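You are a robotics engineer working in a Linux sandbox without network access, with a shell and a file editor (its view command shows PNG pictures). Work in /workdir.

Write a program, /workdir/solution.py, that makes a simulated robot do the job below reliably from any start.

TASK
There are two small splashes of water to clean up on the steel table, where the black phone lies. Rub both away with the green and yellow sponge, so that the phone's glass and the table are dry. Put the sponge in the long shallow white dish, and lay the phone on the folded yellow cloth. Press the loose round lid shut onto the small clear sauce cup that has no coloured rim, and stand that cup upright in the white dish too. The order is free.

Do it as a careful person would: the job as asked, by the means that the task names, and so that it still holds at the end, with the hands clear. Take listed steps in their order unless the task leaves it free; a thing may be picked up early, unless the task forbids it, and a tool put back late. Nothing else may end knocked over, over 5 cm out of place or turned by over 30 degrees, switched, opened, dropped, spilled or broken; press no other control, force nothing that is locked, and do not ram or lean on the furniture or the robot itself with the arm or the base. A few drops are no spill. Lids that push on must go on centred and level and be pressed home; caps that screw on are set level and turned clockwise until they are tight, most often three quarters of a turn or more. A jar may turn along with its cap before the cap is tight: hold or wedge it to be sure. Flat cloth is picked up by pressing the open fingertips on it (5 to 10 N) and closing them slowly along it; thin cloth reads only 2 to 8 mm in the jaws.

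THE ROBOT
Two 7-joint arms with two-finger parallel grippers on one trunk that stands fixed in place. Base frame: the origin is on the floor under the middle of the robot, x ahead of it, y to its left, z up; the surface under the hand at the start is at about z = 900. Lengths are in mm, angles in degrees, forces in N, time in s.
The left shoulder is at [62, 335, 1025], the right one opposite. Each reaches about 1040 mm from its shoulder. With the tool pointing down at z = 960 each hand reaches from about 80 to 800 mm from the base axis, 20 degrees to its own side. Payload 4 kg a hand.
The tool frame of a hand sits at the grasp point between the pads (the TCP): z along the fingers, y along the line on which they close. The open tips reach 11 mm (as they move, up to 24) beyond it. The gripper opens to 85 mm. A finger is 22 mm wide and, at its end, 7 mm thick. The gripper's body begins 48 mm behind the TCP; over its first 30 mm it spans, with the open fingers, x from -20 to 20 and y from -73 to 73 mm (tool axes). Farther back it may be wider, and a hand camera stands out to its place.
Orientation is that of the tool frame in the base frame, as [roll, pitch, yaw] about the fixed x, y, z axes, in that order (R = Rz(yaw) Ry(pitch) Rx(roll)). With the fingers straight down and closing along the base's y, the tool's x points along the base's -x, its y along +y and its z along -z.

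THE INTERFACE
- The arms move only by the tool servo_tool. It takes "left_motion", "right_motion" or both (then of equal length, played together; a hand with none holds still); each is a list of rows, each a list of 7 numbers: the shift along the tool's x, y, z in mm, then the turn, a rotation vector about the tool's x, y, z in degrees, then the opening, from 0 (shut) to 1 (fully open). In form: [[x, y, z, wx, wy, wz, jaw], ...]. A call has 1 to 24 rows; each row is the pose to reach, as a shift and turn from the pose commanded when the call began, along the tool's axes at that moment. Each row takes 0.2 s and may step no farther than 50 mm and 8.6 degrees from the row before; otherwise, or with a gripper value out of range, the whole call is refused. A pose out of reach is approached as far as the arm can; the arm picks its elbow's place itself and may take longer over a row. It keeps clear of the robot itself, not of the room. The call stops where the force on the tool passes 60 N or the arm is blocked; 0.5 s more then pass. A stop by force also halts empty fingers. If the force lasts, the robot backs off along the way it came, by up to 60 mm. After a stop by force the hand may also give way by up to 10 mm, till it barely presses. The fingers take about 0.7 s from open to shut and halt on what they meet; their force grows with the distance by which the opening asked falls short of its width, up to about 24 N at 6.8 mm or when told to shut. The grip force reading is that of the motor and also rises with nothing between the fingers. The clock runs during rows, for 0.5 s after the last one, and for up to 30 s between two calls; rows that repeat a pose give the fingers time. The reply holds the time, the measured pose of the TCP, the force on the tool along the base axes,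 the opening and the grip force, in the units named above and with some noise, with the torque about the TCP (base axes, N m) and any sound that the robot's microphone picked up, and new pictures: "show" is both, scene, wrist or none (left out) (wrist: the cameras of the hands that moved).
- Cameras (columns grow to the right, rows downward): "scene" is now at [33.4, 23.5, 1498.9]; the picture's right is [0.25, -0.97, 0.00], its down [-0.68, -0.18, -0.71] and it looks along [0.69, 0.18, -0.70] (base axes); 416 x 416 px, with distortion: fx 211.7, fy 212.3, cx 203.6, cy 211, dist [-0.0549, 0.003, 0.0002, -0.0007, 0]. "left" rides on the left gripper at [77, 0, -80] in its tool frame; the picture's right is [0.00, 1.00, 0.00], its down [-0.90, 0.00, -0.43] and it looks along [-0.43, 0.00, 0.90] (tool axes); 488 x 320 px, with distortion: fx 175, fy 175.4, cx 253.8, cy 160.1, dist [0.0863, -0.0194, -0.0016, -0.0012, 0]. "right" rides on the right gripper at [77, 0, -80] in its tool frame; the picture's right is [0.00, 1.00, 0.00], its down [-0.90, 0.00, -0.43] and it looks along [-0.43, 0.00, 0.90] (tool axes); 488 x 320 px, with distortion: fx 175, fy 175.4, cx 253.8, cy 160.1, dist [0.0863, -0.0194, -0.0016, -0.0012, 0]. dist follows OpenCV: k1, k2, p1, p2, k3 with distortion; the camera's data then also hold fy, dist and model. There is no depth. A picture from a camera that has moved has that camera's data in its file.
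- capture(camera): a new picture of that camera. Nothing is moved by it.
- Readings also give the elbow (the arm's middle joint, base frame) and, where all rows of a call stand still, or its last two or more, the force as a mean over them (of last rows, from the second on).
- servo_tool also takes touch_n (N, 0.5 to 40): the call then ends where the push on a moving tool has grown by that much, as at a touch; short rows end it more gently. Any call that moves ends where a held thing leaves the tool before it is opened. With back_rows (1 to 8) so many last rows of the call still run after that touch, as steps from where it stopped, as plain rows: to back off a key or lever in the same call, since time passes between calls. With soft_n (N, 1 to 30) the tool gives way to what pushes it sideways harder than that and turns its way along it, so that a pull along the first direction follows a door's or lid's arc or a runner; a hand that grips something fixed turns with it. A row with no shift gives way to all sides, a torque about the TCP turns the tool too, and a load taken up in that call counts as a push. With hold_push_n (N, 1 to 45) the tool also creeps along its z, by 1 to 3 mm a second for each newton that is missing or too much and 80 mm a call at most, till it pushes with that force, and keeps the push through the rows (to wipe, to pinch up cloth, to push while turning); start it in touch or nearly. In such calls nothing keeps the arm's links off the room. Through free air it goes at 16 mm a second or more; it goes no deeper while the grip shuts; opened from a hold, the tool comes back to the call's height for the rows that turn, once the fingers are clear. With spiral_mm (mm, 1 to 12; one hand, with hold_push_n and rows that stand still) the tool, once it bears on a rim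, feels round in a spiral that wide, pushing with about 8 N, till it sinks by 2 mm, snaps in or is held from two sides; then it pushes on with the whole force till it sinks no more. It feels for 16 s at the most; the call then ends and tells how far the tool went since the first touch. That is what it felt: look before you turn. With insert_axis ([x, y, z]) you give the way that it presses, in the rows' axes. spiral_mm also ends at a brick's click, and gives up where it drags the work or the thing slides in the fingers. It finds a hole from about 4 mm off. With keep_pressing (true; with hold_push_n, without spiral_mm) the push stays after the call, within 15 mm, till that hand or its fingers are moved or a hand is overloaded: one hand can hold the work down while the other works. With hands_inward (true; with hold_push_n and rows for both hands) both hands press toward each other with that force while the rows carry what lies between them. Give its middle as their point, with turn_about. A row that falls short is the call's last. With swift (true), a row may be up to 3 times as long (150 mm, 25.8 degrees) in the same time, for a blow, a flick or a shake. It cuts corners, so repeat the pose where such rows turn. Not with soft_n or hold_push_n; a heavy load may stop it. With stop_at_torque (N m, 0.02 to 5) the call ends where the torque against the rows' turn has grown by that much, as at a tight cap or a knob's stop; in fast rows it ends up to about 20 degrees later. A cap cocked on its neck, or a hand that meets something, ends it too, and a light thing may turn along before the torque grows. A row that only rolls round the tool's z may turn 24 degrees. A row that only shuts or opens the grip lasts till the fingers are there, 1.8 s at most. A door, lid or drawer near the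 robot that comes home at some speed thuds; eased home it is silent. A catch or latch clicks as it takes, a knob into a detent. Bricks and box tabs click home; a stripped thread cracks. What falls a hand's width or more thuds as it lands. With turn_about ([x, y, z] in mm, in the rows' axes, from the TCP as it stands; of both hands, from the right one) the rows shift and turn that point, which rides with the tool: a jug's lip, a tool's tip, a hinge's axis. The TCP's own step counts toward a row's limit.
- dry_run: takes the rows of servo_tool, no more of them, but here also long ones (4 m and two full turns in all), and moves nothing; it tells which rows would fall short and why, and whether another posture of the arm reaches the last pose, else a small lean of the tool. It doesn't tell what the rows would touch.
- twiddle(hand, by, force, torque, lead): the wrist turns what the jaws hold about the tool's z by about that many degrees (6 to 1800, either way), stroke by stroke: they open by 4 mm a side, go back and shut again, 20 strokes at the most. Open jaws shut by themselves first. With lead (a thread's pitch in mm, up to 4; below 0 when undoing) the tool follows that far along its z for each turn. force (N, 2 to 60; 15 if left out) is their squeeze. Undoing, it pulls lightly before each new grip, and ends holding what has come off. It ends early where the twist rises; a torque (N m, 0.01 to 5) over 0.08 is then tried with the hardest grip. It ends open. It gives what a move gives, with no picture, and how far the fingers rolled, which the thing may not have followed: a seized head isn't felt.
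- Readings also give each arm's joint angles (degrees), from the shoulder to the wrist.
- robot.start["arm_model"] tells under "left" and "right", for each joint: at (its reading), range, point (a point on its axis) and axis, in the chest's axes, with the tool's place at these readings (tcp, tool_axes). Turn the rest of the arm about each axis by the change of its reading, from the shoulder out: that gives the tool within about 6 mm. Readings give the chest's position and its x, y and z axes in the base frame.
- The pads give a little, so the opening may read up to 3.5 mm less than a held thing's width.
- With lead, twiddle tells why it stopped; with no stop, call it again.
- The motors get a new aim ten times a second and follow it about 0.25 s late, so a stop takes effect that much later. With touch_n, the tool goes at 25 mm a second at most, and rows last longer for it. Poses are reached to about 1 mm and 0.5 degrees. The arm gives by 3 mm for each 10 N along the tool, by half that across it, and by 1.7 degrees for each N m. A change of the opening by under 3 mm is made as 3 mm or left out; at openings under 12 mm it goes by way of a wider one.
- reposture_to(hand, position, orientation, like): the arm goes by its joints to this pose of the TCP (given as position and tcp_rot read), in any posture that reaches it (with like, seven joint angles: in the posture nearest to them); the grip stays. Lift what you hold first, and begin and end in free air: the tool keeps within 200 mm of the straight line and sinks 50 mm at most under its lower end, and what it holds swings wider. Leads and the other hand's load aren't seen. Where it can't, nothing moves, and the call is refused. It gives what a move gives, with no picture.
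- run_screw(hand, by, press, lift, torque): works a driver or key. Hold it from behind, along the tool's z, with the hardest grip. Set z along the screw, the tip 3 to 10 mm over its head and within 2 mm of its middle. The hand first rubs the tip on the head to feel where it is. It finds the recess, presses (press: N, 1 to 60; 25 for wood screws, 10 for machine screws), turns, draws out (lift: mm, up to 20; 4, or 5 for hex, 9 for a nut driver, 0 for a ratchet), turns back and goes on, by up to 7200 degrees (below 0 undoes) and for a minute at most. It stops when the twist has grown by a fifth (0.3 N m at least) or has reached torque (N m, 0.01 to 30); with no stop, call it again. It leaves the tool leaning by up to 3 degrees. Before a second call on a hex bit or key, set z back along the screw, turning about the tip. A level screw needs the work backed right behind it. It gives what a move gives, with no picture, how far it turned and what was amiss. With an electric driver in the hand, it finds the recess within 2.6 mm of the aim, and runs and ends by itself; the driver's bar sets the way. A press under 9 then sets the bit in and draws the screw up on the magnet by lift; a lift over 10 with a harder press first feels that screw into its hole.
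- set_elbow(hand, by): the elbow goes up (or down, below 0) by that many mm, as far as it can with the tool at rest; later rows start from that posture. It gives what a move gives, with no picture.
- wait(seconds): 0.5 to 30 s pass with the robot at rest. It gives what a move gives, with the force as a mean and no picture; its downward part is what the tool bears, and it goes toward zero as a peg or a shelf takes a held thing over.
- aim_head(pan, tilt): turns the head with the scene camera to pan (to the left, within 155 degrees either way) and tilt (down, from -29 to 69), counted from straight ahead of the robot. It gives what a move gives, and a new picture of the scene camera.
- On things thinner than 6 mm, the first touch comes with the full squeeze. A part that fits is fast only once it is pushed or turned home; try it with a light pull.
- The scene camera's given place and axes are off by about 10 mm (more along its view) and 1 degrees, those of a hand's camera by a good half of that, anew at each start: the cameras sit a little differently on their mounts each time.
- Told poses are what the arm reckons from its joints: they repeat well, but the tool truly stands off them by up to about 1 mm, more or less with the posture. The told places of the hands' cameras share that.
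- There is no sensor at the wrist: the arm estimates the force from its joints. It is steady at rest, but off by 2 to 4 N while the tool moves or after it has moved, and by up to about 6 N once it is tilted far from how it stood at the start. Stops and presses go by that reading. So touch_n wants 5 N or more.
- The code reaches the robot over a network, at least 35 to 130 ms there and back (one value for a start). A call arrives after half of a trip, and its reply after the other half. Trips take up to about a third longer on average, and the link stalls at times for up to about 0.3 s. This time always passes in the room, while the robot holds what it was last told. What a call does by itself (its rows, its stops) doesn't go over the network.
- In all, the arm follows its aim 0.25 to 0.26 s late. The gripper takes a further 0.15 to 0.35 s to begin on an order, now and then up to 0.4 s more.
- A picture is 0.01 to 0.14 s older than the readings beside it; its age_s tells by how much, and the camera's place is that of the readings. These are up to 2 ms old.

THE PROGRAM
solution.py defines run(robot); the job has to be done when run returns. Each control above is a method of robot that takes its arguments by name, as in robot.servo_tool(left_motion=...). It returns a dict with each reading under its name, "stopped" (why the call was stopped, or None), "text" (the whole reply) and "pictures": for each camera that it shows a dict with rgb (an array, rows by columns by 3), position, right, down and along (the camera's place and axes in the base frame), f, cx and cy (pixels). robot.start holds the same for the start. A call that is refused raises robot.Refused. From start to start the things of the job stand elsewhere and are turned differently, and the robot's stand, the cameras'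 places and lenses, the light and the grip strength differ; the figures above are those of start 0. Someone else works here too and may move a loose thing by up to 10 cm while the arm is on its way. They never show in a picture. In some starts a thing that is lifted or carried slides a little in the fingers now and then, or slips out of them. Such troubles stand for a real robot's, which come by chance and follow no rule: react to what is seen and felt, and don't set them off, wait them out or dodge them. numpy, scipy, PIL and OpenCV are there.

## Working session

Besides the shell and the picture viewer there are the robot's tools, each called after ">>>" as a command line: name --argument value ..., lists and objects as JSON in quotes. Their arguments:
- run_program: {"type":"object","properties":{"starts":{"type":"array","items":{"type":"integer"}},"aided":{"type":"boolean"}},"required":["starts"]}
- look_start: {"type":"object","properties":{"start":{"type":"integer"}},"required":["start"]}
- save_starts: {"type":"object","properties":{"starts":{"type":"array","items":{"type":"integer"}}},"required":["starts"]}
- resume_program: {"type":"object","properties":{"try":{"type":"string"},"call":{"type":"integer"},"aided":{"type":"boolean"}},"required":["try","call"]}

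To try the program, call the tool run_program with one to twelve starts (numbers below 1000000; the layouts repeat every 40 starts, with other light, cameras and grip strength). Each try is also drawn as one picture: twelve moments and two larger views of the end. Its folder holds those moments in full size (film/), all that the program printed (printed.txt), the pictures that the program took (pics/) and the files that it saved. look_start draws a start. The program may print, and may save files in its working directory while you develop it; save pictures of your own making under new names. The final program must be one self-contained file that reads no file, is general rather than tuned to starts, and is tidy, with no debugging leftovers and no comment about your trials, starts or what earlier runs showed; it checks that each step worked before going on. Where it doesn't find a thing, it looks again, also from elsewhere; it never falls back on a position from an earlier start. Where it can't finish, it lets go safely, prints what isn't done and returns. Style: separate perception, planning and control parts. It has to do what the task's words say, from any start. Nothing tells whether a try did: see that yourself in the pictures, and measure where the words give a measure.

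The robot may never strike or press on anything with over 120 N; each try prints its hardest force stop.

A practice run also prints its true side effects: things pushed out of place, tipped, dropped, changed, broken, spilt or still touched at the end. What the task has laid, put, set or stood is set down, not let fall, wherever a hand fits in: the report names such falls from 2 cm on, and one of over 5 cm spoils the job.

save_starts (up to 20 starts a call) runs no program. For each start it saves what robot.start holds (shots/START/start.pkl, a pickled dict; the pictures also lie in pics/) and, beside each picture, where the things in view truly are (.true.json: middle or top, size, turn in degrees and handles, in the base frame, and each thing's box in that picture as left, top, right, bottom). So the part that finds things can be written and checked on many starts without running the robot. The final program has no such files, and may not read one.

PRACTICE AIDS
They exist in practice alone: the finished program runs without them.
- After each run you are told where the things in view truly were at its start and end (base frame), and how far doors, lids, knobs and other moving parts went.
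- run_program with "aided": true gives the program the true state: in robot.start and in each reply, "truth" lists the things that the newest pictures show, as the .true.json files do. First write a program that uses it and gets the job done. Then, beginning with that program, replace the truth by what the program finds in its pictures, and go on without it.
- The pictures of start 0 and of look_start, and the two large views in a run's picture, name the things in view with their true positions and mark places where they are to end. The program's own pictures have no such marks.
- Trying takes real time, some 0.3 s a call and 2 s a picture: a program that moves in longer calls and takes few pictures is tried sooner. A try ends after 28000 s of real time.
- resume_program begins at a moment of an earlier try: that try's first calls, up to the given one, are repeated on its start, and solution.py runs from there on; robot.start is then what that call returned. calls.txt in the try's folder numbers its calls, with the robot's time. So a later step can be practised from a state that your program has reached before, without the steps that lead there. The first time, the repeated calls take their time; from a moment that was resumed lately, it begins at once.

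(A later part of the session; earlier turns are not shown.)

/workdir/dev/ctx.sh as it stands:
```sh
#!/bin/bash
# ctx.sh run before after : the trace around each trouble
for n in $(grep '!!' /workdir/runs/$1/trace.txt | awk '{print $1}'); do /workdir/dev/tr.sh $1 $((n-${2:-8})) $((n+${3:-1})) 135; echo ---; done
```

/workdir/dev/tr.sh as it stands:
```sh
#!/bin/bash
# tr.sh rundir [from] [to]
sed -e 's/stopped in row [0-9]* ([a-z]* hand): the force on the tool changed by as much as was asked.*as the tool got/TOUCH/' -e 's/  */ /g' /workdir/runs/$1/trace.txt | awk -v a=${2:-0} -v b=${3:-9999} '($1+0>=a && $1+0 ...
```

>>> run_program --starts '[28,29,30,31,32,33,35,36,37,39]' --aided true

```text
start 28: the program ran to its end; ended at 380 s after 204 calls; force stops 0; side effects: none; picture: runs/022_start28/film.png
truly, at the start (base frame, mm): sponge middle [549.0, -82.0, 916.0]; ladle rest top [608.0, 197.0, 904.0], turned 178.0 degrees; sauce cup middle [650.0, -94.0, 920.0], turned -112.0 degrees; ladle rest middle [608.0, 197.0, 912.0], turned 178.0 degrees; mobile phone middle [800.0, -244.0, 904.0], turned -64.0 degrees; folded cleaning cloth middle [798.0, 112.0, 910.0], turned 7.0 degrees; lid side flap middle [640.0, -382.0, 933.0], turned to 15.7 degrees (shut 104.0, open 0.0); box lid middle [616.0, -494.0, 916.0], turned to 7.8 degrees (shut 98.0, open 0.0); rice meal box middle [785.0, 345.0, 929.0], turned -88.0 degrees
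truly, at the end (base frame, mm): sponge middle [602.0, 139.0, 920.0]; ladle rest top [608.0, 197.0, 904.0], turned 178.0 degrees; sauce cup middle [611.0, 256.0, 924.0], turned -83.0 degrees; ladle rest middle [608.0, 197.0, 912.0], turned 178.0 degrees; mobile phone middle [793.0, 110.0, 925.0], turned -52.0 degrees; folded cleaning cloth middle [798.0, 112.0, 910.0], turned 7.0 degrees; box lid middle [529.0, -668.0, 961.0], turned to 98.4 degrees (shut 98.0, open 0.0); fried-chicken box middle [558.0, -656.0, 959.0], turned -67.0 degrees; box lid middle [616.0, -494.0, 916.0], turned to 7.8 degrees (shut 98.0, open 0.0); lid side flap middle [600.0, -609.0, 908.0], turned to 1.3 degrees (shut 104.0, open 0.0); lid side flap middle [640.0, -382.0, 933.0], turned to 15.7 degrees (shut 104.0, open 0.0); box lid middle [639.0, -541.0, 916.0], turned to 9.8 degrees (shut 98.0, open 0.0); fried-chicken box middle [699.0, -515.0, 987.0], turned 80.0 degrees; sauce cup lid middle [611.0, 256.0, 942.0], turned -61.0 degrees; fried-chicken box middle [704.0, -600.0, 982.0], turned 54.0 degrees
truly, parts that move: lid side flap turns from 104 (shut) to 0 (open) degrees: 15.7 at the start, 15.7 to 15.7 on the way, 15.7 at the end; box lid turns from 98 (shut) to 0 (open) degrees: 7.8 at the start, 1.5 to 7.8 on the way, 7.8 at the end; box lid turns from 98 (shut) to 0 (open) degrees: 98.4 at the start, 98.4 to 98.4 on the way, 98.4 at the end; lid side flap turns from 104 (shut) to 0 (open) degrees: 15.7 at the start, 15.7 to 15.7 on the way, 15.7 at the end; box lid turns from 98 (shut) to 0 (open) degrees: 7.8 at the start, 7.8 to 7.8 on the way, 7.8 at the end; box lid turns from 98 (shut) to 0 (open) degrees: 9.8 at the start, 9.8 to 9.8 on the way, 9.8 at the end; lid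 side flap turns from 104 (shut) to 0 (open) degrees: 1.3 at the start, 1.3 to 1.3 on the way, 1.3 at the end; lid side flap turns from 104 (shut) to 0 (open) degrees: 3.6 at the start, 3.6 to 3.6 on the way, 3.6 at the end

start 29: the program ran to its end; ended at 355 s after 201 calls; force stops 0; side effects: none; picture: runs/022_start29/film.png
truly, at the start (base frame, mm): sponge middle [435.0, 3.0, 916.0]; ladle rest top [437.0, 221.0, 904.0], turned 1.0 degrees; sauce cup middle [643.0, -65.0, 920.0], turned 148.0 degrees; ladle rest middle [437.0, 221.0, 912.0], turned 1.0 degrees; mobile phone middle [750.0, -194.0, 904.0], turned -64.0 degrees; folded cleaning cloth middle [699.0, 155.0, 910.0], turned -135.0 degrees; lid side flap middle [590.0, -332.0, 933.0], turned to 15.7 degrees (shut 104.0, open 0.0); box lid middle [565.0, -444.0, 916.0], turned to 7.8 degrees (shut 98.0, open 0.0); fried-chicken box middle [649.0, -465.0, 987.0], turned 80.0 degrees; sauce cup lid middle [780.0, -20.0, 905.0], turned -90.0 degrees; rice meal box middle [735.0, 395.0, 929.0], turned -88.0 degrees; lid side flap middle [824.0, 275.0, 1016.0], turned to -0.0 degrees (shut 101.0, open 0.0); box lid middle [588.0, -492.0, 916.0], turned to 9.8 degrees (shut 98.0, open 0.0)
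truly, at the end (base frame, mm): sponge middle [433.0, 162.0, 920.0]; ladle rest top [437.0, 221.0, 904.0], turned 1.0 degrees; sauce cup middle [437.0, 279.0, 924.0], turned 164.0 degrees; ladle rest middle [437.0, 221.0, 912.0], turned 1.0 degrees; mobile phone middle [700.0, 146.0, 925.0], turned -49.0 degrees; folded cleaning cloth middle [699.0, 155.0, 910.0], turned -135.0 degrees; box lid middle [479.0, -618.0, 961.0], turned to 98.4 degrees (shut 98.0, open 0.0); fried-chicken box middle [508.0, -606.0, 959.0], turned -67.0 degrees; sauce cup lid middle [437.0, 279.0, 942.0], turned -75.0 degrees; box lid middle [565.0, -444.0, 916.0], turned to 7.8 degrees (shut 98.0, open 0.0); lid side flap middle [550.0, -559.0, 908.0], turned to 1.3 degrees (shut 104.0, open 0.0); box lid middle [588.0, -492.0, 916.0], turned to 9.8 degrees (shut 98.0, open 0.0); fried-chicken box middle [649.0, -465.0, 987.0], turned 80.0 degrees; fried-chicken box middle [654.0, -550.0, 982.0], turned 54.0 degrees; lid side flap middle [590.0, -332.0, 933.0], turned to 15.7 degrees (shut 104.0, open 0.0); corner tab middle [668.0, 569.0, 901.0], turned to 0.0 degrees (shut 88.0, open 0.0)
truly, parts that move: lid side flap turns from 104 (shut) to 0 (open) degrees: 15.7 at the start, 15.7 to 15.7 on the way, 15.7 at the end; box lid turns from 98 (shut) to 0 (open) degrees: 7.8 at the start, 7.8 to 7.8 on the way, 7.8 at the end; lid side flap turns from 101 (shut) to 0 (open) degrees: -0 at the start, -0 to -0 on the way, -0 at the end; box lid turns from 98 (shut) to 0 (open) degrees: 9.8 at the start, 9.8 to 9.8 on the way, 9.8 at the end; lid side flap turns from 104 (shut) to 0 (open) degrees: 15.7 at the start, 1.3 to 15.7 on the way, 15.7 at the end; corner tab turns from 89 (shut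) to 0 (open) degrees: 0 at the start, 0 to 0 on the way, 0 at the end; box lid turns from 98 (shut) to 0 (open) degrees: 98.4 at the start, 98.4 to 98.4 on the way, 98.4 at the end; lid side flap turns from 104 (shut) to 0 (open) degrees: 1.3 at the start, 1.3 to 1.3 on the way, 1.3 at the end

start 30: the program ran to its end; ended at 457 s after 258 calls; force stops 0; side effects: none; picture: runs/022_start30/film.png
truly, at the start (base frame, mm): sponge middle [556.0, 205.0, 916.0]; ladle rest top [522.0, 408.0, 904.0], turned 168.0 degrees; sauce cup middle [593.0, 31.0, 920.0], turned 128.0 degrees; ladle rest middle [522.0, 408.0, 912.0], turned 168.0 degrees; mobile phone middle [732.0, -147.0, 904.0], turned -1.0 degrees; folded cleaning cloth middle [730.0, 205.0, 910.0], turned -90.0 degrees; lid side flap middle [590.0, -282.0, 933.0], turned to 15.7 degrees (shut 104.0, open 0.0)
truly, at the end (base frame, mm): sponge middle [509.0, 349.0, 920.0]; ladle rest top [522.0, 408.0, 904.0], turned 168.0 degrees; sauce cup middle [534.0, 465.0, 924.0], turned 146.0 degrees; ladle rest middle [522.0, 408.0, 912.0], turned 168.0 degrees; mobile phone middle [736.0, 201.0, 925.0], turned -49.0 degrees; folded cleaning cloth middle [730.0, 205.0, 910.0], turned -90.0 degrees; box lid middle [479.0, -568.0, 961.0], turned to 98.4 degrees (shut 98.0, open 0.0); fried-chicken box middle [508.0, -556.0, 959.0], turned -67.0 degrees; sauce cup lid middle [534.0, 465.0, 942.0], turned -69.0 degrees; lid side flap middle [550.0, -509.0, 908.0], turned to 1.3 degrees (shut 104.0, open 0.0); box lid middle [565.0, -394.0, 916.0], turned to 7.8 degrees (shut 98.0, open 0.0); box lid middle [588.0, -442.0, 916.0], turned to 9.8 degrees (shut 98.0, open 0.0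); fried-chicken box middle [654.0, -500.0, 982.0], turned 54.0 degrees; fried-chicken box middle [649.0, -415.0, 987.0], turned 80.0 degrees; lid side flap middle [590.0, -282.0, 933.0], turned to 15.7 degrees (shut 104.0, open 0.0)
truly, parts that move: lid side flap turns from 104 (shut) to 0 (open) degrees: 15.7 at the start, 1.3 to 15.7 on the way, 15.7 at the end; box lid turns from 98 (shut) to 0 (open) degrees: 98.4 at the start, 98.4 to 98.4 on the way, 98.4 at the end; box lid turns from 98 (shut) to 0 (open) degrees: 7.8 at the start, 7.8 to 7.8 on the way, 7.8 at the end; lid side flap turns from 104 (shut) to 0 (open) degrees: 3.6 at the start, 3.6 to 3.6 on the way, 3.6 at the end; lid side flap turns from 104 (shut) to 0 (open) degrees: 1.3 at the start, 1.3 to 1.3 on the way, 1.3 at the end; box lid turns from 98 (shut) to 0 (open) degrees: 9.8 at the start, 9.8 to 9.8 on the way, 9.8 at the end; lid side flap turns from 104 (shut) to 0 (open) degrees: 15.7 at the start, 15.7 to 15.7 on the way, 15.7 at the end; lid side flap turns from 101 (shut) to 0 (open) degrees: -0 at the start, -0 to -0 on the way, -0 at the end
Trouble: the dish is not where it was.

start 31: the program ran to its end; ended at 355 s after 200 calls; force stops 0; side effects: none; picture: runs/022_start31/film.png
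truly, at the start (base frame, mm): sponge middle [410.0, -24.0, 916.0]; ladle rest top [450.0, 200.0, 904.0], turned 0.0 degrees; sauce cup middle [621.0, -58.0, 920.0], turned -120.0 degrees; ladle rest middle [450.0, 200.0, 912.0], turned 0.0 degrees; mobile phone middle [700.0, -194.0, 904.0], turned -64.0 degrees; folded cleaning cloth middle [680.0, 155.0, 910.0], turned -90.0 degrees; lid side flap middle [540.0, -332.0, 933.0], turned to 15.7 degrees (shut 104.0, open 0.0); box lid middle [515.0, -444.0, 916.0], turned to 7.8 degrees (shut 98.0, open 0.0)
truly, at the end (base frame, mm): sponge middle [450.0, 158.0, 920.0]; ladle rest top [450.0, 200.0, 904.0], turned 0.0 degrees; sauce cup middle [451.0, 259.0, 924.0], turned -104.0 degrees; ladle rest middle [450.0, 200.0, 912.0], turned 0.0 degrees; mobile phone middle [675.0, 153.0, 925.0], turned -58.0 degrees; folded cleaning cloth middle [680.0, 155.0, 910.0], turned -90.0 degrees; box lid middle [429.0, -618.0, 961.0], turned to 98.4 degrees (shut 98.0, open 0.0); fried-chicken box middle [458.0, -606.0, 959.0], turned -67.0 degrees; box lid middle [515.0, -444.0, 916.0], turned to 7.8 degrees (shut 98.0, open 0.0); fried-chicken box middle [599.0, -465.0, 987.0], turned 80.0 degrees; lid side flap middle [500.0, -559.0, 908.0], turned to 1.3 degrees (shut 104.0, open 0.0); lid side flap middle [475.0, -589.0, 903.0], turned to 3.6 degrees (shut 104.0, open 0.0); fried-chicken box middle [604.0, -550.0, 982.0], turned 54.0 degrees; sauce cup lid middle [451.0, 259.0, 942.0], turned -74.0 degrees; lid side flap middle [540.0, -332.0, 933.0], turned to 15.7 degrees (shut 104.0, open 0.0); corner tab middle [618.0, 569.0, 901.0], turned to 0.0 degrees (shut 88.0, open 0.0)
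truly, parts that move: lid side flap turns from 104 (shut) to 0 (open) degrees: 15.7 at the start, 15.7 to 15.7 on the way, 15.7 at the end; box lid turns from 98 (shut) to 0 (open) degrees: 7.8 at the start, 1.5 to 7.8 on the way, 7.8 at the end; corner tab turns from 89 (shut) to 0 (open) degrees: 0 at the start, 0 to 0 on the way, 0 at the end; corner tab turns from 88 (shut) to 0 (open) degrees: 0 at the start, 0 to 0 on the way, 0 at the end; box lid turns from 98 (shut) to 0 (open) degrees: 7.8 at the start, 7.8 to 7.8 on the way, 7.8 at the end; lid side flap turns from 104 (shut) to 0 (open) degrees: 15.7 at the start, 15.7 to 15.7 on the way, 15.7 at the end; box lid turns from 98 (shut) to 0 (open) degrees: 9.8 at the start, 9.8 to 9.8 on the way, 9.8 at the end; lid side flap turns from 104 (shut) to 0 (open) degrees: 1.3 at the start, 1.3 to 1.3 on the way, 1.3 at the end

start 32: the program ran to its end; ended at 355 s after 194 calls; force stops 0; side effects: none; picture: runs/022_start32/film.png
truly, at the start (base frame, mm): sponge middle [433.0, -24.0, 916.0]; ladle rest top [470.0, 265.0, 904.0], turned 6.0 degrees; sauce cup middle [671.0, -51.0, 920.0], turned 0.0 degrees; ladle rest middle [470.0, 265.0, 912.0], turned 6.0 degrees; mobile phone middle [750.0, -194.0, 904.0], turned -64.0 degrees; folded cleaning cloth middle [674.0, 136.0, 910.0], turned 91.0 degrees; lid side flap middle [590.0, -332.0, 933.0], turned to 15.7 degrees (shut 104.0, open 0.0); lid side flap middle [824.0, 275.0, 1016.0], turned to -0.0 degrees (shut 101.0, open 0.0); rice meal box middle [735.0, 395.0, 929.0], turned -88.0 degrees
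truly, at the end (base frame, mm): sponge middle [471.0, 207.0, 920.0]; ladle rest top [470.0, 265.0, 904.0], turned 6.0 degrees; sauce cup middle [464.0, 323.0, 924.0], turned 24.0 degrees; ladle rest middle [470.0, 265.0, 912.0], turned 6.0 degrees; mobile phone middle [668.0, 138.0, 925.0], turned -48.0 degrees; folded cleaning cloth middle [674.0, 136.0, 910.0], turned 91.0 degrees; box lid middle [479.0, -618.0, 961.0], turned to 98.4 degrees (shut 98.0, open 0.0); fried-chicken box middle [508.0, -606.0, 959.0], turned -67.0 degrees; sauce cup lid middle [464.0, 323.0, 942.0], turned -70.0 degrees; box lid middle [565.0, -444.0, 916.0], turned to 7.8 degrees (shut 98.0, open 0.0); lid side flap middle [550.0, -559.0, 908.0], turned to 1.3 degrees (shut 104.0, open 0.0); box lid middle [588.0, -492.0, 916.0], turned to 9.8 degrees (shut 98.0, open 0.0); fried-chicken box middle [649.0, -465.0, 987.0], turned 80.0 degrees; fried-chicken box middle [654.0, -550.0, 982.0], turned 54.0 degrees; lid side flap middle [590.0, -332.0, 933.0], turned to 15.7 degrees (shut 104.0, open 0.0)
truly, parts that move: lid side flap turns from 104 (shut) to 0 (open) degrees: 15.7 at the start, 15.7 to 15.7 on the way, 15.7 at the end; lid side flap turns from 101 (shut) to 0 (open) degrees: -0 at the start, -0 to -0 on the way, -0 at the end; lid side flap turns from 104 (shut) to 0 (open) degrees: 15.7 at the start, 1.3 to 15.7 on the way, 15.7 at the end; box lid turns from 98 (shut) to 0 (open) degrees: 98.4 at the start, 98.4 to 98.4 on the way, 98.4 at the end; box lid turns from 98 (shut) to 0 (open) degrees: 7.8 at the start, 7.8 to 7.8 on the way, 7.8 at the end; box lid turns from 98 (shut) to 0 (open) degrees: 9.8 at the start, 9.8 to 9.8 on the way, 9.8 at the end; lid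 side flap turns from 104 (shut) to 0 (open) degrees: 1.3 at the start, 1.3 to 1.3 on the way, 1.3 at the end; corner tab turns from 89 (shut) to 0 (open) degrees: 0 at the start, 0 to 0 on the way, 0 at the end

start 33: the program ran to its end; ended at 344 s after 196 calls; force stops 0; side effects: none; picture: runs/022_start33/film.png
truly, at the start (base frame, mm): sponge middle [540.0, -10.0, 916.0]; ladle rest top [524.0, 221.0, 904.0], turned -12.0 degrees; sauce cup middle [655.0, -61.0, 920.0], turned 70.0 degrees; ladle rest middle [524.0, 221.0, 912.0], turned -12.0 degrees; mobile phone middle [800.0, -194.0, 904.0], turned -64.0 degrees; folded cleaning cloth middle [755.0, 142.0, 910.0], turned 111.0 degrees; lid side flap middle [640.0, -332.0, 933.0], turned to 15.7 degrees (shut 104.0, open 0.0)
truly, at the end (base frame, mm): sponge middle [506.0, 165.0, 920.0]; ladle rest top [524.0, 221.0, 904.0], turned -12.0 degrees; sauce cup middle [537.0, 278.0, 924.0], turned 88.0 degrees; ladle rest middle [524.0, 221.0, 912.0], turned -12.0 degrees; mobile phone middle [749.0, 143.0, 925.0], turned -55.0 degrees; folded cleaning cloth middle [755.0, 142.0, 910.0], turned 111.0 degrees; lid side flap middle [515.0, -526.0, 965.0], turned to 99.4 degrees (shut 104.0, open 0.0); box lid middle [529.0, -618.0, 961.0], turned to 98.4 degrees (shut 98.0, open 0.0); fried-chicken box middle [558.0, -606.0, 959.0], turned -67.0 degrees; sauce cup lid middle [537.0, 278.0, 942.0], turned -57.0 degrees; box lid middle [616.0, -444.0, 916.0], turned to 7.8 degrees (shut 98.0, open 0.0); lid side flap middle [600.0, -559.0, 908.0], turned to 1.3 degrees (shut 104.0, open 0.0); box lid middle [639.0, -491.0, 916.0], turned to 9.8 degrees (shut 98.0,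 open 0.0); fried-chicken box middle [699.0, -465.0, 987.0], turned 80.0 degrees; lid side flap middle [640.0, -332.0, 933.0], turned to 15.7 degrees (shut 104.0, open 0.0); fried-chicken box middle [704.0, -550.0, 982.0], turned 54.0 degrees
truly, parts that move: lid side flap turns from 104 (shut) to 0 (open) degrees: 15.7 at the start, 0 to 15.7 on the way, 1.3 at the end; box lid turns from 98 (shut) to 0 (open) degrees: 98.4 at the start, 98.4 to 98.4 on the way, 98.4 at the end; box lid turns from 98 (shut) to 0 (open) degrees: 7.8 at the start, 7.8 to 7.8 on the way, 7.8 at the end; lid side flap turns from 104 (shut) to 0 (open) degrees: 15.7 at the start, 15.7 to 15.7 on the way, 15.7 at the end; lid side flap turns from 104 (shut) to 0 (open) degrees: 1.3 at the start, 1.3 to 1.3 on the way, 1.3 at the end; box lid turns from 98 (shut) to 0 (open) degrees: 9.8 at the start, 9.8 to 9.8 on the way, 9.8 at the end; corner tab turns from 89 (shut) to 0 (open) degrees: 0 at the start, 0 to 0 on the way, 0 at the end; corner tab turns from 88 (shut) to 0 (open) degrees: 0 at the start, 0 to 0 on the way, 0 at the end

start 35: the program ran to its end; ended at 462 s after 247 calls; force stops 0; side effects: none; picture: runs/022_start35/film.png
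truly, at the start (base frame, mm): sponge middle [494.0, 105.0, 916.0]; ladle rest top [507.0, 444.0, 904.0], turned 46.0 degrees; sauce cup middle [674.0, -52.0, 920.0], turned -3.0 degrees; ladle rest middle [507.0, 444.0, 912.0], turned 46.0 degrees; mobile phone middle [750.0, -194.0, 904.0], turned -64.0 degrees; folded cleaning cloth middle [708.0, 148.0, 910.0], turned 11.0 degrees; lid side flap middle [590.0, -332.0, 933.0], turned to 15.7 degrees (shut 104.0, open 0.0); box lid middle [565.0, -444.0, 916.0], turned to 7.8 degrees (shut 98.0, open 0.0); fried-chicken box middle [649.0, -465.0, 987.0], turned 80.0 degrees; box lid middle [588.0, -492.0, 916.0], turned to 9.8 degrees (shut 98.0, open 0.0); sauce cup lid middle [780.0, -20.0, 905.0], turned -90.0 degrees
truly, at the end (base frame, mm): sponge middle [546.0, 403.0, 920.0]; ladle rest top [507.0, 444.0, 904.0], turned 46.0 degrees; sauce cup middle [466.0, 484.0, 924.0], turned 58.0 degrees; ladle rest middle [507.0, 444.0, 912.0], turned 46.0 degrees; mobile phone middle [704.0, 145.0, 925.0], turned -47.0 degrees; folded cleaning cloth middle [708.0, 148.0, 910.0], turned 11.0 degrees; sauce cup lid middle [466.0, 484.0, 942.0], turned -30.0 degrees; box lid middle [479.0, -618.0, 961.0], turned to 98.4 degrees (shut 98.0, open 0.0); fried-chicken box middle [508.0, -606.0, 959.0], turned -67.0 degrees; box lid middle [565.0, -444.0, 916.0], turned to 7.8 degrees (shut 98.0, open 0.0); lid side flap middle [550.0, -559.0, 908.0], turned to 1.3 degrees (shut 104.0, open 0.0); box lid middle [588.0, -492.0, 916.0], turned to 9.8 degrees (shut 98.0, open 0.0); fried-chicken box middle [649.0, -465.0, 987.0], turned 80.0 degrees; fried-chicken box middle [654.0, -550.0, 982.0], turned 54.0 degrees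; lid side flap middle [590.0, -332.0, 933.0], turned to 15.7 degrees (shut 104.0, open 0.0)
truly, parts that move: lid side flap turns from 104 (shut) to 0 (open) degrees: 15.7 at the start, 1.3 to 15.7 on the way, 1.3 at the end; box lid turns from 98 (shut) to 0 (open) degrees: 7.8 at the start, 7.8 to 7.8 on the way, 7.8 at the end; box lid turns from 98 (shut) to 0 (open) degrees: 9.8 at the start, 9.8 to 9.8 on the way, 9.8 at the end; box lid turns from 98 (shut) to 0 (open) degrees: 98.4 at the start, 98.4 to 98.4 on the way, 98.4 at the end; lid side flap turns from 104 (shut) to 0 (open) degrees: 15.7 at the start, 15.7 to 15.7 on the way, 15.7 at the end; lid side flap turns from 104 (shut) to 0 (open) degrees: 1.3 at the start, 1.3 to 1.3 on the way, 1.3 at the end; lid side flap turns from 104 (shut) to 0 (open) degrees: 3.6 at the start, 3.6 to 3.6 on the way, 3.6 at the end; box lid turns from 98 (shut) to 0 (open) degrees: 1.5 at the start, 1.5 to 1.5 on the way, 1.5 at the end
Trouble: the right arm did not arrive (stopped in row 6 (right hand): the held thing left the tool; the commanded pose is now the measured one).

start 36: the program ran to its end; ended at 382 s after 201 calls; force stops 0; side effects: none; picture: runs/022_start36/film.png
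truly, at the start (base frame, mm): sponge middle [531.0, -22.0, 916.0]; ladle rest top [500.0, 200.0, 904.0], turned 0.0 degrees; sauce cup middle [649.0, 1.0, 920.0], turned -105.0 degrees; ladle rest middle [500.0, 200.0, 912.0], turned 0.0 degrees; mobile phone middle [750.0, -194.0, 904.0], turned -64.0 degrees; folded cleaning cloth middle [730.0, 155.0, 910.0], turned -90.0 degrees; lid side flap middle [590.0, -332.0, 933.0], turned to 15.7 degrees (shut 104.0, open 0.0); box lid middle [565.0, -444.0, 916.0], turned to 7.8 degrees (shut 98.0, open 0.0); fried-chicken box middle [649.0, -465.0, 987.0], turned 80.0 degrees; rice meal box middle [735.0, 395.0, 929.0], turned -88.0 degrees; box lid middle [588.0, -492.0, 916.0], turned to 9.8 degrees (shut 98.0, open 0.0); lid side flap middle [824.0, 275.0, 1016.0], turned to -0.0 degrees (shut 101.0, open 0.0); sauce cup lid middle [780.0, -20.0, 905.0], turned -90.0 degrees
truly, at the end (base frame, mm): sponge middle [494.0, 142.0, 920.0]; ladle rest top [500.0, 200.0, 904.0], turned 0.0 degrees; sauce cup middle [501.0, 258.0, 924.0], turned -92.0 degrees; ladle rest middle [500.0, 200.0, 912.0], turned 0.0 degrees; mobile phone middle [733.0, 159.0, 925.0], turned -60.0 degrees; folded cleaning cloth middle [730.0, 155.0, 910.0], turned -90.0 degrees; box lid middle [479.0, -618.0, 961.0], turned to 98.4 degrees (shut 98.0, open 0.0); fried-chicken box middle [508.0, -606.0, 959.0], turned -67.0 degrees; box lid middle [565.0, -444.0, 916.0], turned to 7.8 degrees (shut 98.0, open 0.0); lid side flap middle [550.0, -559.0, 908.0], turned to 1.3 degrees (shut 104.0, open 0.0); box lid middle [588.0, -492.0, 916.0], turned to 9.8 degrees (shut 98.0, open 0.0); sauce cup lid middle [501.0, 258.0, 942.0], turned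 -75.0 degrees; fried-chicken box middle [649.0, -465.0, 987.0], turned 80.0 degrees; fried-chicken box middle [654.0, -550.0, 982.0], turned 54.0 degrees; lid side flap middle [590.0, -332.0, 933.0], turned to 15.7 degrees (shut 104.0, open 0.0)
truly, parts that move: lid side flap turns from 104 (shut) to 0 (open) degrees: 15.7 at the start, 15.7 to 15.7 on the way, 15.7 at the end; box lid turns from 98 (shut) to 0 (open) degrees: 7.8 at the start, 7.8 to 7.8 on the way, 7.8 at the end; box lid turns from 98 (shut) to 0 (open) degrees: 9.8 at the start, 9.8 to 9.8 on the way, 9.8 at the end; lid side flap turns from 101 (shut) to 0 (open) degrees: -0 at the start, -0 to -0 on the way, -0 at the end; lid side flap turns from 104 (shut) to 0 (open) degrees: 15.7 at the start, 15.7 to 15.7 on the way, 15.7 at the end; box lid turns from 98 (shut) to 0 (open) degrees: 98.4 at the start, 98.4 to 98.4 on the way, 98.4 at the end; lid side flap turns from 104 (shut) to 0 (open) degrees: 1.3 at the start, 1.3 to 1.3 on the way, 1.3 at the end; lid side flap turns from 104 (shut) to 0 (open) degrees: 3.6 at the start, 3.6 to 3.6 on the way, 3.6 at the end

start 37: the program ran to its end; ended at 350 s after 203 calls; force stops 0; side effects: none; picture: runs/022_start37/film.png
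truly, at the start (base frame, mm): sponge middle [399.0, -38.0, 916.0]; ladle rest top [430.0, 253.0, 904.0], turned 6.0 degrees; sauce cup middle [595.0, -108.0, 920.0], turned 123.0 degrees; ladle rest middle [430.0, 253.0, 912.0], turned 6.0 degrees; mobile phone middle [701.0, -184.0, 904.0], turned 3.0 degrees; folded cleaning cloth middle [656.0, 140.0, 910.0], turned 3.0 degrees; lid side flap middle [540.0, -332.0, 933.0], turned to 15.7 degrees (shut 104.0, open 0.0); lid side flap middle [774.0, 275.0, 1016.0], turned to -0.0 degrees (shut 101.0, open 0.0); rice meal box middle [685.0, 395.0, 929.0], turned -88.0 degrees; box lid middle [771.0, 398.0, 1025.0], turned to -8.0 degrees (shut 97.0, open 0.0); box lid middle [515.0, -444.0, 916.0], turned to 7.8 degrees (shut 98.0, open 0.0); sauce cup lid middle [730.0, -20.0, 905.0], turned -90.0 degrees
truly, at the end (base frame, mm): sponge middle [434.0, 196.0, 920.0]; ladle rest top [430.0, 253.0, 904.0], turned 6.0 degrees; sauce cup middle [423.0, 312.0, 924.0], turned 148.0 degrees; ladle rest middle [430.0, 253.0, 912.0], turned 6.0 degrees; mobile phone middle [649.0, 135.0, 925.0], turned -56.0 degrees; folded cleaning cloth middle [656.0, 140.0, 910.0], turned 3.0 degrees; box lid middle [429.0, -618.0, 961.0], turned to 98.4 degrees (shut 98.0, open 0.0); fried-chicken box middle [458.0, -606.0, 959.0], turned -67.0 degrees; sauce cup lid middle [423.0, 312.0, 942.0], turned -72.0 degrees; box lid middle [515.0, -444.0, 916.0], turned to 7.8 degrees (shut 98.0, open 0.0); fried-chicken box middle [599.0, -465.0, 987.0], turned 80.0 degrees; lid side flap middle [500.0, -559.0, 908.0], turned to 1.3 degrees (shut 104.0, open 0.0); lid side flap middle [475.0, -589.0, 903.0], turned to 3.6 degrees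 (shut 104.0, open 0.0); box lid middle [538.0, -492.0, 916.0], turned to 9.8 degrees (shut 98.0, open 0.0); fried-chicken box middle [604.0, -550.0, 982.0], turned 54.0 degrees; lid side flap middle [540.0, -332.0, 933.0], turned to 15.7 degrees (shut 104.0, open 0.0)
truly, parts that move: lid side flap turns from 104 (shut) to 0 (open) degrees: 15.7 at the start, 15.7 to 15.7 on the way, 15.7 at the end; lid side flap turns from 101 (shut) to 0 (open) degrees: -0 at the start, -0 to -0 on the way, -0 at the end; box lid turns from 97 (shut) to 0 (open) degrees: -8 at the start, -8 to -8 on the way, -8 at the end; box lid turns from 98 (shut) to 0 (open) degrees: 7.8 at the start, 7.8 to 7.8 on the way, 7.8 at the end; lid side flap turns from 104 (shut) to 0 (open) degrees: 15.7 at the start, 1.3 to 15.7 on the way, 15.7 at the end; corner tab turns from 89 (shut) to 0 (open) degrees: 0 at the start, 0 to 0 on the way, 0 at the end; corner tab turns from 88 (shut) to 0 (open) degrees: 0 at the start, 0 to 0 on the way, 0 at the end; box lid turns from 98 (shut) to 0 (open) degrees: 7.8 at the start, 1.5 to 7.8 on the way, 1.5 at the end

start 39: the program ran to its end; ended at 351 s after 194 calls; force stops 0; side effects: none; picture: runs/022_start39/film.png
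truly, at the start (base frame, mm): sponge middle [456.0, -1.0, 916.0]; ladle rest top [502.0, 239.0, 904.0], turned -3.0 degrees; sauce cup middle [609.0, -21.0, 920.0], turned -54.0 degrees; ladle rest middle [502.0, 239.0, 912.0], turned -3.0 degrees; mobile phone middle [750.0, -194.0, 904.0], turned -64.0 degrees; folded cleaning cloth middle [706.0, 144.0, 910.0], turned 105.0 degrees; lid side flap middle [590.0, -332.0, 933.0], turned to 15.7 degrees (shut 104.0, open 0.0); lid side flap middle [824.0, 275.0, 1016.0], turned to -0.0 degrees (shut 101.0, open 0.0); rice meal box middle [735.0, 395.0, 929.0], turned -88.0 degrees
truly, at the end (base frame, mm): sponge middle [494.0, 180.0, 920.0]; ladle rest top [502.0, 239.0, 904.0], turned -3.0 degrees; sauce cup middle [506.0, 297.0, 924.0], turned -26.0 degrees; ladle rest middle [502.0, 239.0, 912.0], turned -3.0 degrees; mobile phone middle [704.0, 137.0, 925.0], turned -56.0 degrees; folded cleaning cloth middle [706.0, 144.0, 910.0], turned 105.0 degrees; box lid middle [479.0, -618.0, 961.0], turned to 98.4 degrees (shut 98.0, open 0.0); fried-chicken box middle [508.0, -606.0, 959.0], turned -67.0 degrees; sauce cup lid middle [506.0, 297.0, 942.0], turned -64.0 degrees; box lid middle [565.0, -444.0, 916.0], turned to 7.8 degrees (shut 98.0, open 0.0); lid side flap middle [550.0, -559.0, 908.0], turned to 1.3 degrees (shut 104.0, open 0.0); box lid middle [588.0, -492.0, 916.0], turned to 9.8 degrees (shut 98.0, open 0.0); fried-chicken box middle [649.0, -465.0, 987.0], turned 80.0 degrees; fried-chicken box middle [654.0, -550.0, 982.0], turned 54.0 degrees; lid side flap middle [590.0, -332.0, 933.0], turned to 15.7 degrees (shut 104.0, open 0.0)
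truly, parts that move: lid side flap turns from 104 (shut) to 0 (open) degrees: 15.7 at the start, 15.7 to 15.7 on the way, 15.7 at the end; lid side flap turns from 101 (shut) to 0 (open) degrees: -0 at the start, -0 to -0 on the way, -0 at the end; lid side flap turns from 104 (shut) to 0 (open) degrees: 15.7 at the start, 15.7 to 15.7 on the way, 15.7 at the end; corner tab turns from 89 (shut) to 0 (open) degrees: 0 at the start, 0 to 0 on the way, 0 at the end; box lid turns from 98 (shut) to 0 (open) degrees: 98.4 at the start, 98.4 to 98.4 on the way, 98.4 at the end; box lid turns from 98 (shut) to 0 (open) degrees: 7.8 at the start, 7.8 to 7.8 on the way, 7.8 at the end; box lid turns from 98 (shut) to 0 (open) degrees: 9.8 at the start, 9.8 to 9.8 on the way, 9.8 at the end; lid side flap turns from 104 (shut) to 0 (open) degrees: 1.3 at the start, 1.3 to 1.3 on the way, 1.3 at the end
```

```bash
cd /workdir; dev/ctx.sh 022_start30 22 0 | cut -c1-170; echo ======; dev/ctx.sh 022_start35 8 1 | cut -c1-200; grep -h "wetness" runs/022_*/trace.txt | awk '{print $(NF-1),$NF}' | tr '\n' ';'; grep -c press_lid runs/02[12]*/trace.txt | tr '\n' ' '
```

```text
 71 144.3 . l [589.4 31.2 943.4] F [ 0.2 1.5 -0.7] w 85.3 
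 72 145.8 . l [592.5 29.2 937. ] F [ 1.5 2.1 -0.2] w 85.3 
 75 149.2 truth moved sauce cup [592.0, 30.0, 920.0] -> [592.0, 30.0, 954.0] 0
 75 149.2 truth moved sauce cup lid [592.0, 30.0, 938.0] -> [592.0, 30.0, 973.0] 0
 76 149.2 see_hold -> off [-1. -0.3] turn 0.0 w 76.8 shut cup [592. 29.9] yaw -30 base 934.7 s=1.00 err [-0. -0.1] z 973.0 tilt 0
 76 149.2 bring dish 
 77 150.2 truth moved sauce cup [592.0, 30.0, 954.0] -> [592.0, 30.0, 962.0] 1
 77 150.2 truth moved sauce cup lid [592.0, 30.0, 973.0] -> [592.0, 30.0, 981.0] 1
 78 154.6 truth moved sauce cup [592.0, 30.0, 962.0] -> [484.0, 435.0, 960.0] 0
 78 154.6 truth moved sauce cup lid [592.0, 30.0, 981.0] -> [484.0, 435.0, 979.0] 0
 79 154.6 see_hold -> off [-1.1 -1. ] turn 0.0 w 76.8 shut cup [483.2 433.7] yaw -12 base 941.1 s=1.00 err [-0.8 -1.3] z 979.0 tilt 0
 79 154.6 match -> dish [524. 415.2] yaw 78 base 900.0 s=0.57 err [2. 7.2] z 912.0 tilt 0
 80 156.0 truth moved sauce cup [484.0, 435.0, 960.0] -> [484.0, 442.0, 954.0] 0
 80 156.0 truth moved sauce cup lid [484.0, 435.0, 979.0] -> [484.0, 442.0, 973.0] 0
 81 156.0 see_hold -> off [-1.3 -0.4] turn 0.0 w 76.8 shut cup [483.6 442.1] yaw -12 base 934.8 s=1.00 err [-0.4 0.1] z 972.0 tilt 0
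 81 156.0 match -> dish [521.3 407.1] yaw 78 base 900.0 s=0.55 err [-0.7 -0.9] z 912.0 tilt 0
 82 157.2 truth moved sauce cup [484.0, 442.0, 954.0] -> [482.0, 435.0, 954.0] 0
 82 157.2 truth moved sauce cup lid [484.0, 442.0, 972.0] -> [482.0, 435.0, 973.0] 0
 83 157.2 see_hold -> off [-0.7 -1.3] turn 0.0 w 76.8 shut cup [482.2 433.6] yaw -12 base 935.2 s=1.00 err [ 0.2 -1.4] z 973.0 tilt 0
 83 157.2 match -> dish [523.9 413.6] yaw 78 base 900.0 s=0.57 err [1.9 5.6] z 912.0 tilt 0
 84 158.7 truth moved sauce cup [482.0, 435.0, 954.0] -> [485.0, 441.0, 954.0] 1
 84 158.7 truth moved sauce cup lid [482.0, 435.0, 973.0] -> [485.0, 441.0, 972.0] 1
 85 158.7 see_hold -> off [-0.5 3.3] turn 0.0 w 76.8 shut cup [485.6 444.3] yaw -12 base 934.7 s=1.00 err [1.6 3.3] z 972.0 tilt 1
 85 158.7 match -> dish [521.6 406.9] yaw 78 base 900.0 s=0.55 err [-0.4 -1.1] z 912.0 tilt 0
 86 160.0 truth moved sauce cup [485.0, 441.0, 954.0] -> [481.0, 431.0, 955.0] 0
 86 160.0 truth moved sauce cup lid [484.0, 441.0, 972.0] -> [481.0, 430.0, 973.0] 0
 87 160.0 see_hold -> off [-1.5 -0.5] turn 0.0 w 76.8 shut cup [480.2 430.2] yaw -13 base 935.2 s=1.00 err [-0.8 0.2] z 973.0 tilt 0
 87 160.0 match -> dish [524.4 414.6] yaw 78 base 900.0 s=0.57 err [2.4 6.6] z 912.0 tilt 0
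 88 161.3 truth moved sauce cup [481.0, 431.0, 955.0] -> [485.0, 441.0, 954.0] 0
 88 161.3 truth moved sauce cup lid [481.0, 430.0, 973.0] -> [485.0, 441.0, 973.0] 0
 89 161.3 see_hold -> off [-1. -1.1] turn 0.0 w 76.8 shut cup [484.1 440.3] yaw -12 base 935.1 s=1.00 err [-0.9 -0.7] z 973.0 tilt 0
 89 161.3 match -> dish [521.4 407. ] yaw 78 base 900.0 s=0.54 err [-0.6 -1. ] z 912.0 tilt 0
 90 162.7 truth moved sauce cup [485.0, 441.0, 954.0] -> [483.0, 435.0, 954.0] 1
 90 162.7 truth moved sauce cup lid [485.0, 441.0, 973.0] -> [483.0, 435.0, 973.0] 1
 91 162.7 see_hold -> off [-3.1 2.2] turn 0.0 w 76.8 shut cup [480.8 437.4] yaw -12 base 934.8 s=1.00 err [-2.2 2.4] z 973.0 tilt 1
 91 162.7 match -> dish [525. 409.4] yaw 78 base 900.0 s=0.58 err [3. 1.4] z 912.0 tilt 0
 92 164.1 truth moved sauce cup [483.0, 435.0, 954.0] -> [479.0, 463.0, 954.0] 0
 92 164.1 truth moved sauce cup lid [483.0, 435.0, 973.0] -> [479.0, 463.0, 973.0] 0
 93 164.1 see_hold -> off [-1.4 -0.7] turn 0.0 w 76.8 shut cup [477.9 462.3] yaw -12 base 935.0 s=1.00 err [-0.1 -0.7] z 973.0 tilt 0
 93 164.1 match -> dish [513.8 406.2] yaw 73 base 900.0 s=0.51 err [-8.2 -1.8] z 912.0 tilt 0
 93 164.1 !! Trouble('the dish is not where it was')
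 93 164.1 take_stock
 93 164.1 let_go
 93 164.1 set_aside
---
======
170 324.3 match -> phone [ 749.6 -194.6] yaw 26 base 900.0 s=0.95 err [-0.4 -0.6] z 904.0 tilt 0
170 324.3 line_up -> right lean 31.0 heading 26 stretch 572
171 326.8 . r [ 745.9 -196.4 925.2] F [-0.4 -0.5 1.8] w 84.9 
172 328.3 . r [ 750.2 -194.7 919. ] F [-0.8 -0.4 2.4] w 84.9 
175 331.3 truth moved mobile phone [750.0, -194.0, 905.0] -> [750.0, -194.0, 939.0] 0
176 331.3 see_hold -> off [-0.3 -0.4] turn 0.0 w 74.1 phone [ 749.9 -195.1] yaw 27 base 935.0 s=1.00 err [-0.1 -1.1] z 939.0 tilt 0
176 331.3 bring cloth 
177 333.3 truth moved mobile phone [750.0, -194.0, 939.0] -> [733.0, -128.0, 904.0] 0
177 333.3 . r [718.9 -76.9 953.9] F [ 0.7 -1.3 0.9] w 60.8 stopped in row 6 (right hand): the held thing left the tool; the commanded p
177 333.3 !! Trouble('the right arm did not arrive (stopped in row 6 (right hand): the held thing left the tool; the commanded pose is 
177 333.3 take_stock
177 333.3 let_go
---
splash 0.20;phone 0.12;splash 0.35;phone 0.03;splash 0.55;phone 0.13;splash 0.21;phone 0.00;splash 0.29;phone 0.20;splash 0.34;phone 0.15;splash 0.39;phone 0.19;splash 0.56;phone 0.08;splash 0.20;phone 0.03;splash 0.25;phone 0.03;splash 0.14;phone 0.20;runs/021_start18/trace.txt:0 runs/021_start19/trace.txt:0 runs/021_start20/trace.txt:0 runs/021_start21/trace.txt:0 runs/021_start23/trace.txt:0 runs/021_start24/trace.txt:0 runs/021_start25/trace.txt:0 runs/021_start26/trace.txt:0 runs/022_start28/trace.txt:0 runs/022_start29/trace.txt:0 runs/022_start30/trace.txt:0 runs/022_start31/trace.txt:0 runs/022_start32/trace.txt:0 runs/022_start33/trace.txt:0 runs/022_start35/trace.txt:0 runs/022_start36/trace.txt:0 runs/022_start37/trace.txt:0 runs/022_start39/trace.txt:0 
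```

```bash
cd /workdir; cat dev/show.py | head -30; python dev/show.py 022_start30 79,81,93,30 1.3 2; dev/tr.sh 022_start30 93 175 150 | grep -v "truth moved" | grep -v " \. [lr] " | cut -c1-150
```

```text
import sys; sys.path.insert(0,'/workdir/dev')
from L import *
r=Run(sys.argv[1]); ns=[int(x) for x in sys.argv[2].split(',')]
sc=float(sys.argv[3]) if len(sys.argv)>3 else 1.0
sheet([label(r.rgb(n),n) for n in ns],'/workdir/dev/v.png',int(sys.argv[4]) if len(sys.argv)>4 else 3,sc)
 93 164.1 see_hold -> off [-1.4 -0.7] turn 0.0 w 76.8 shut cup [477.9 462.3] yaw -12 base 935.0 s=1.00 err [-0.1 -0.7] z 973.0 tilt 0
 93 164.1 match -> dish [513.8 406.2] yaw 73 base 900.0 s=0.51 err [-8.2 -1.8] z 912.0 tilt 0
 93 164.1 !! Trouble('the dish is not where it was')
 93 164.1 take_stock
 93 164.1 let_go
 93 164.1 set_aside
 95 169.3 set_down shut cup [520. 60.] yaw 330 base 900.0 s=1.00 err [0. 0.] z 979.0 tilt 0
 97 174.4 lower -> 0.3
100 177.5 match -> shut cup [520.5 60. ] yaw 0 base 900.0 s=0.77 err [-0.5 0. ] z 938.0 tilt 0
121 206.7 match -> cloth [726.8 200.4] yaw 0 base 900.0 s=0.92 err [-3.2 -4.6] z 910.0 tilt 0
121 206.7 match -> dish [521.8 407.4] yaw 78 base 900.0 s=0.74 err [-0.2 -0.6] z 912.0 tilt 0
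121 206.7 match -> sponge [555.9 204.6] yaw 6 base 900.0 s=0.88 err [-0.1 -0.4] z 916.0 tilt None
121 206.7 match -> phone [ 732. -147.4] yaw 89 base 900.0 s=0.90 err [ 0. -0.4] z 904.0 tilt 0
121 206.7 match -> shut cup [519.9 60.2] yaw 0 base 900.0 s=0.77 err [-1.1 0.2] z 938.0 tilt 0
121 206.7 match -> lid [518.7 62.9] yaw 0 base 900.0 s=0.59 err [-2.3 2.9] z 938.0 tilt 0
121 206.7 match -> cup [468.8 325.5] yaw 0 base 904.0 s=0.24 err [-52.2 265.5] z 920.0 tilt 0
121 206.7 inspect shut cup
124 237.6 match -> shut cup [521. 59.4] yaw -0 base 900.0 s=0.77 err [ 0. -0.6] z 938.0 tilt 0
124 237.6 stow_cup
124 237.6 pick shut cup 
126 240.2 match -> shut cup [520.8 59.9] yaw -0 base 900.0 s=0.77 err [-0.2 -0.1] z 938.0 tilt 0
128 241.2 match -> shut cup [521.2 59.6] yaw -0 base 900.0 s=0.72 err [ 0.2 -0.4] z 938.0 tilt 0
128 241.2 line_up -> left lean 26.0 heading -30 stretch 443
134 247.8 see_hold -> off [-1.4 0.1] turn 0.0 w 76.8 shut cup [520. 59.7] yaw -30 base 935.6 s=1.00 err [-0. -0.3] z 973.0 tilt 0
134 247.8 bring dish 
137 252.7 see_hold -> off [-1. -1.3] turn 0.0 w 76.8 shut cup [482.6 432.2] yaw -12 base 944.4 s=1.00 err [-0.4 -0.8] z 981.0 tilt 0
137 252.7 match -> dish [521.8 406.8] yaw 78 base 900.0 s=0.62 err [-0.2 -1.2] z 912.0 tilt 0
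139 254.4 see_hold -> off [-1.2 -1.3] turn 0.0 w 76.8 shut cup [534.2 463.4] yaw -12 base 935.5 s=1.00 err [-0.8 -0.6] z 973.0 tilt 0
139 254.4 match -> dish [522.6 407.9] yaw 78 base 900.0 s=0.50 err [ 0.6 -0.1] z 912.0 tilt 0
139 254.4 has_moved -> False
140 255.6 set_down shut cup [534.1 463.5] yaw 348 base 904.0 s=1.00 err [ 0.1 -0.5] z 972.0 tilt 0
142 260.0 lower -> 1.0
145 263.1 match -> shut cup [533.8 464.5] yaw 0 base 904.0 s=0.63 err [-0.2 -0.5] z 942.0 tilt 0
145 263.1 wipe_up
145 263.1 pick sponge 
149 273.1 match -> sponge [554.8 204.2] yaw 7 base 900.0 s=0.90 err [-1.2 -0.8] z 916.0 tilt None
151 274.2 match -> sponge [554. 204.3] yaw 6 base 900.0 s=0.90 err [-2. -0.7] z 916.0 tilt None
151 274.2 line_up -> right lean 36.0 heading 7 stretch 621
157 281.3 see_hold -> off [13.1 0. ] turn 0.0 w 45.2 sponge [560.2 205.5] yaw 7 base 938.2 s=1.00 err [2.2 0.5] z 948.0 tilt None
157 281.3 rub_phone
157 281.3 bring phone 
159 284.6 see_hold -> off [13.1 -0. ] turn 0.0 w 45.2 sponge [584.4 -63.1] yaw 30 base 939.6 s=1.00 err [1.4 0.9] z 949.0 tilt None
159 284.6 match -> phone [ 731.6 -148.2] yaw 89 base 900.0 s=0.87 err [-0.4 -1.2] z 904.0 tilt 0
161 287.3 see_hold -> off [12.1 -0. ] turn 0.0 w 45.2 sponge [ 731.1 -148.3] yaw 30 base 934.0 s=1.00 err [1.1 0.7] z 944.0 tilt None
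161 287.3 match -> phone [ 730.8 -146.8] yaw 89 base 900.0 s=0.37 err [-1.2 0.2] z 904.0 tilt 0
161 287.3 has_moved -> False
162 288.4 rub sponge [ 731.6 -148.2] yaw 30 base 909.0 s=1.00 err [1.6 0.8] z 945.0 tilt None 
164 292.5 lower -> 3.3
169 304.9 see_hold -> off [12.1 0. ] turn 0.0 w 45.2 sponge [ 732.2 -148.6] yaw 30 base 935.2 s=1.00 err [1.2 0.4] z 945.0 tilt None
169 304.9 bring phone 
171 307.0 see_hold -> off [13.1 -0. ] turn 0.0 w 45.2 sponge [ 602. -148.6] yaw 30 base 933.9 s=1.00 err [2. 0.4] z 944.0 tilt None
171 307.0 match -> phone [ 731.6 -148. ] yaw 89 base 900.0 s=0.89 err [-0.4 -1. ] z 904.0 tilt 0
173 309.0 see_hold -> off [12.1 -0. ] turn 0.0 w 45.2 sponge [ 731.3 -147.6] yaw 30 base 935.5 s=1.00 err [1.3 0.4] z 945.0 tilt None
173 309.0 match -> phone [ 731. -147.3] yaw 89 base 900.0 s=0.35 err [-1. -0.3] z 904.0 tilt 0
173 309.0 has_moved -> False
174 310.3 rub sponge [ 731.6 -148. ] yaw 30 base 909.0 s=1.00 err [1.6 1. ] z 946.0 tilt None 
```

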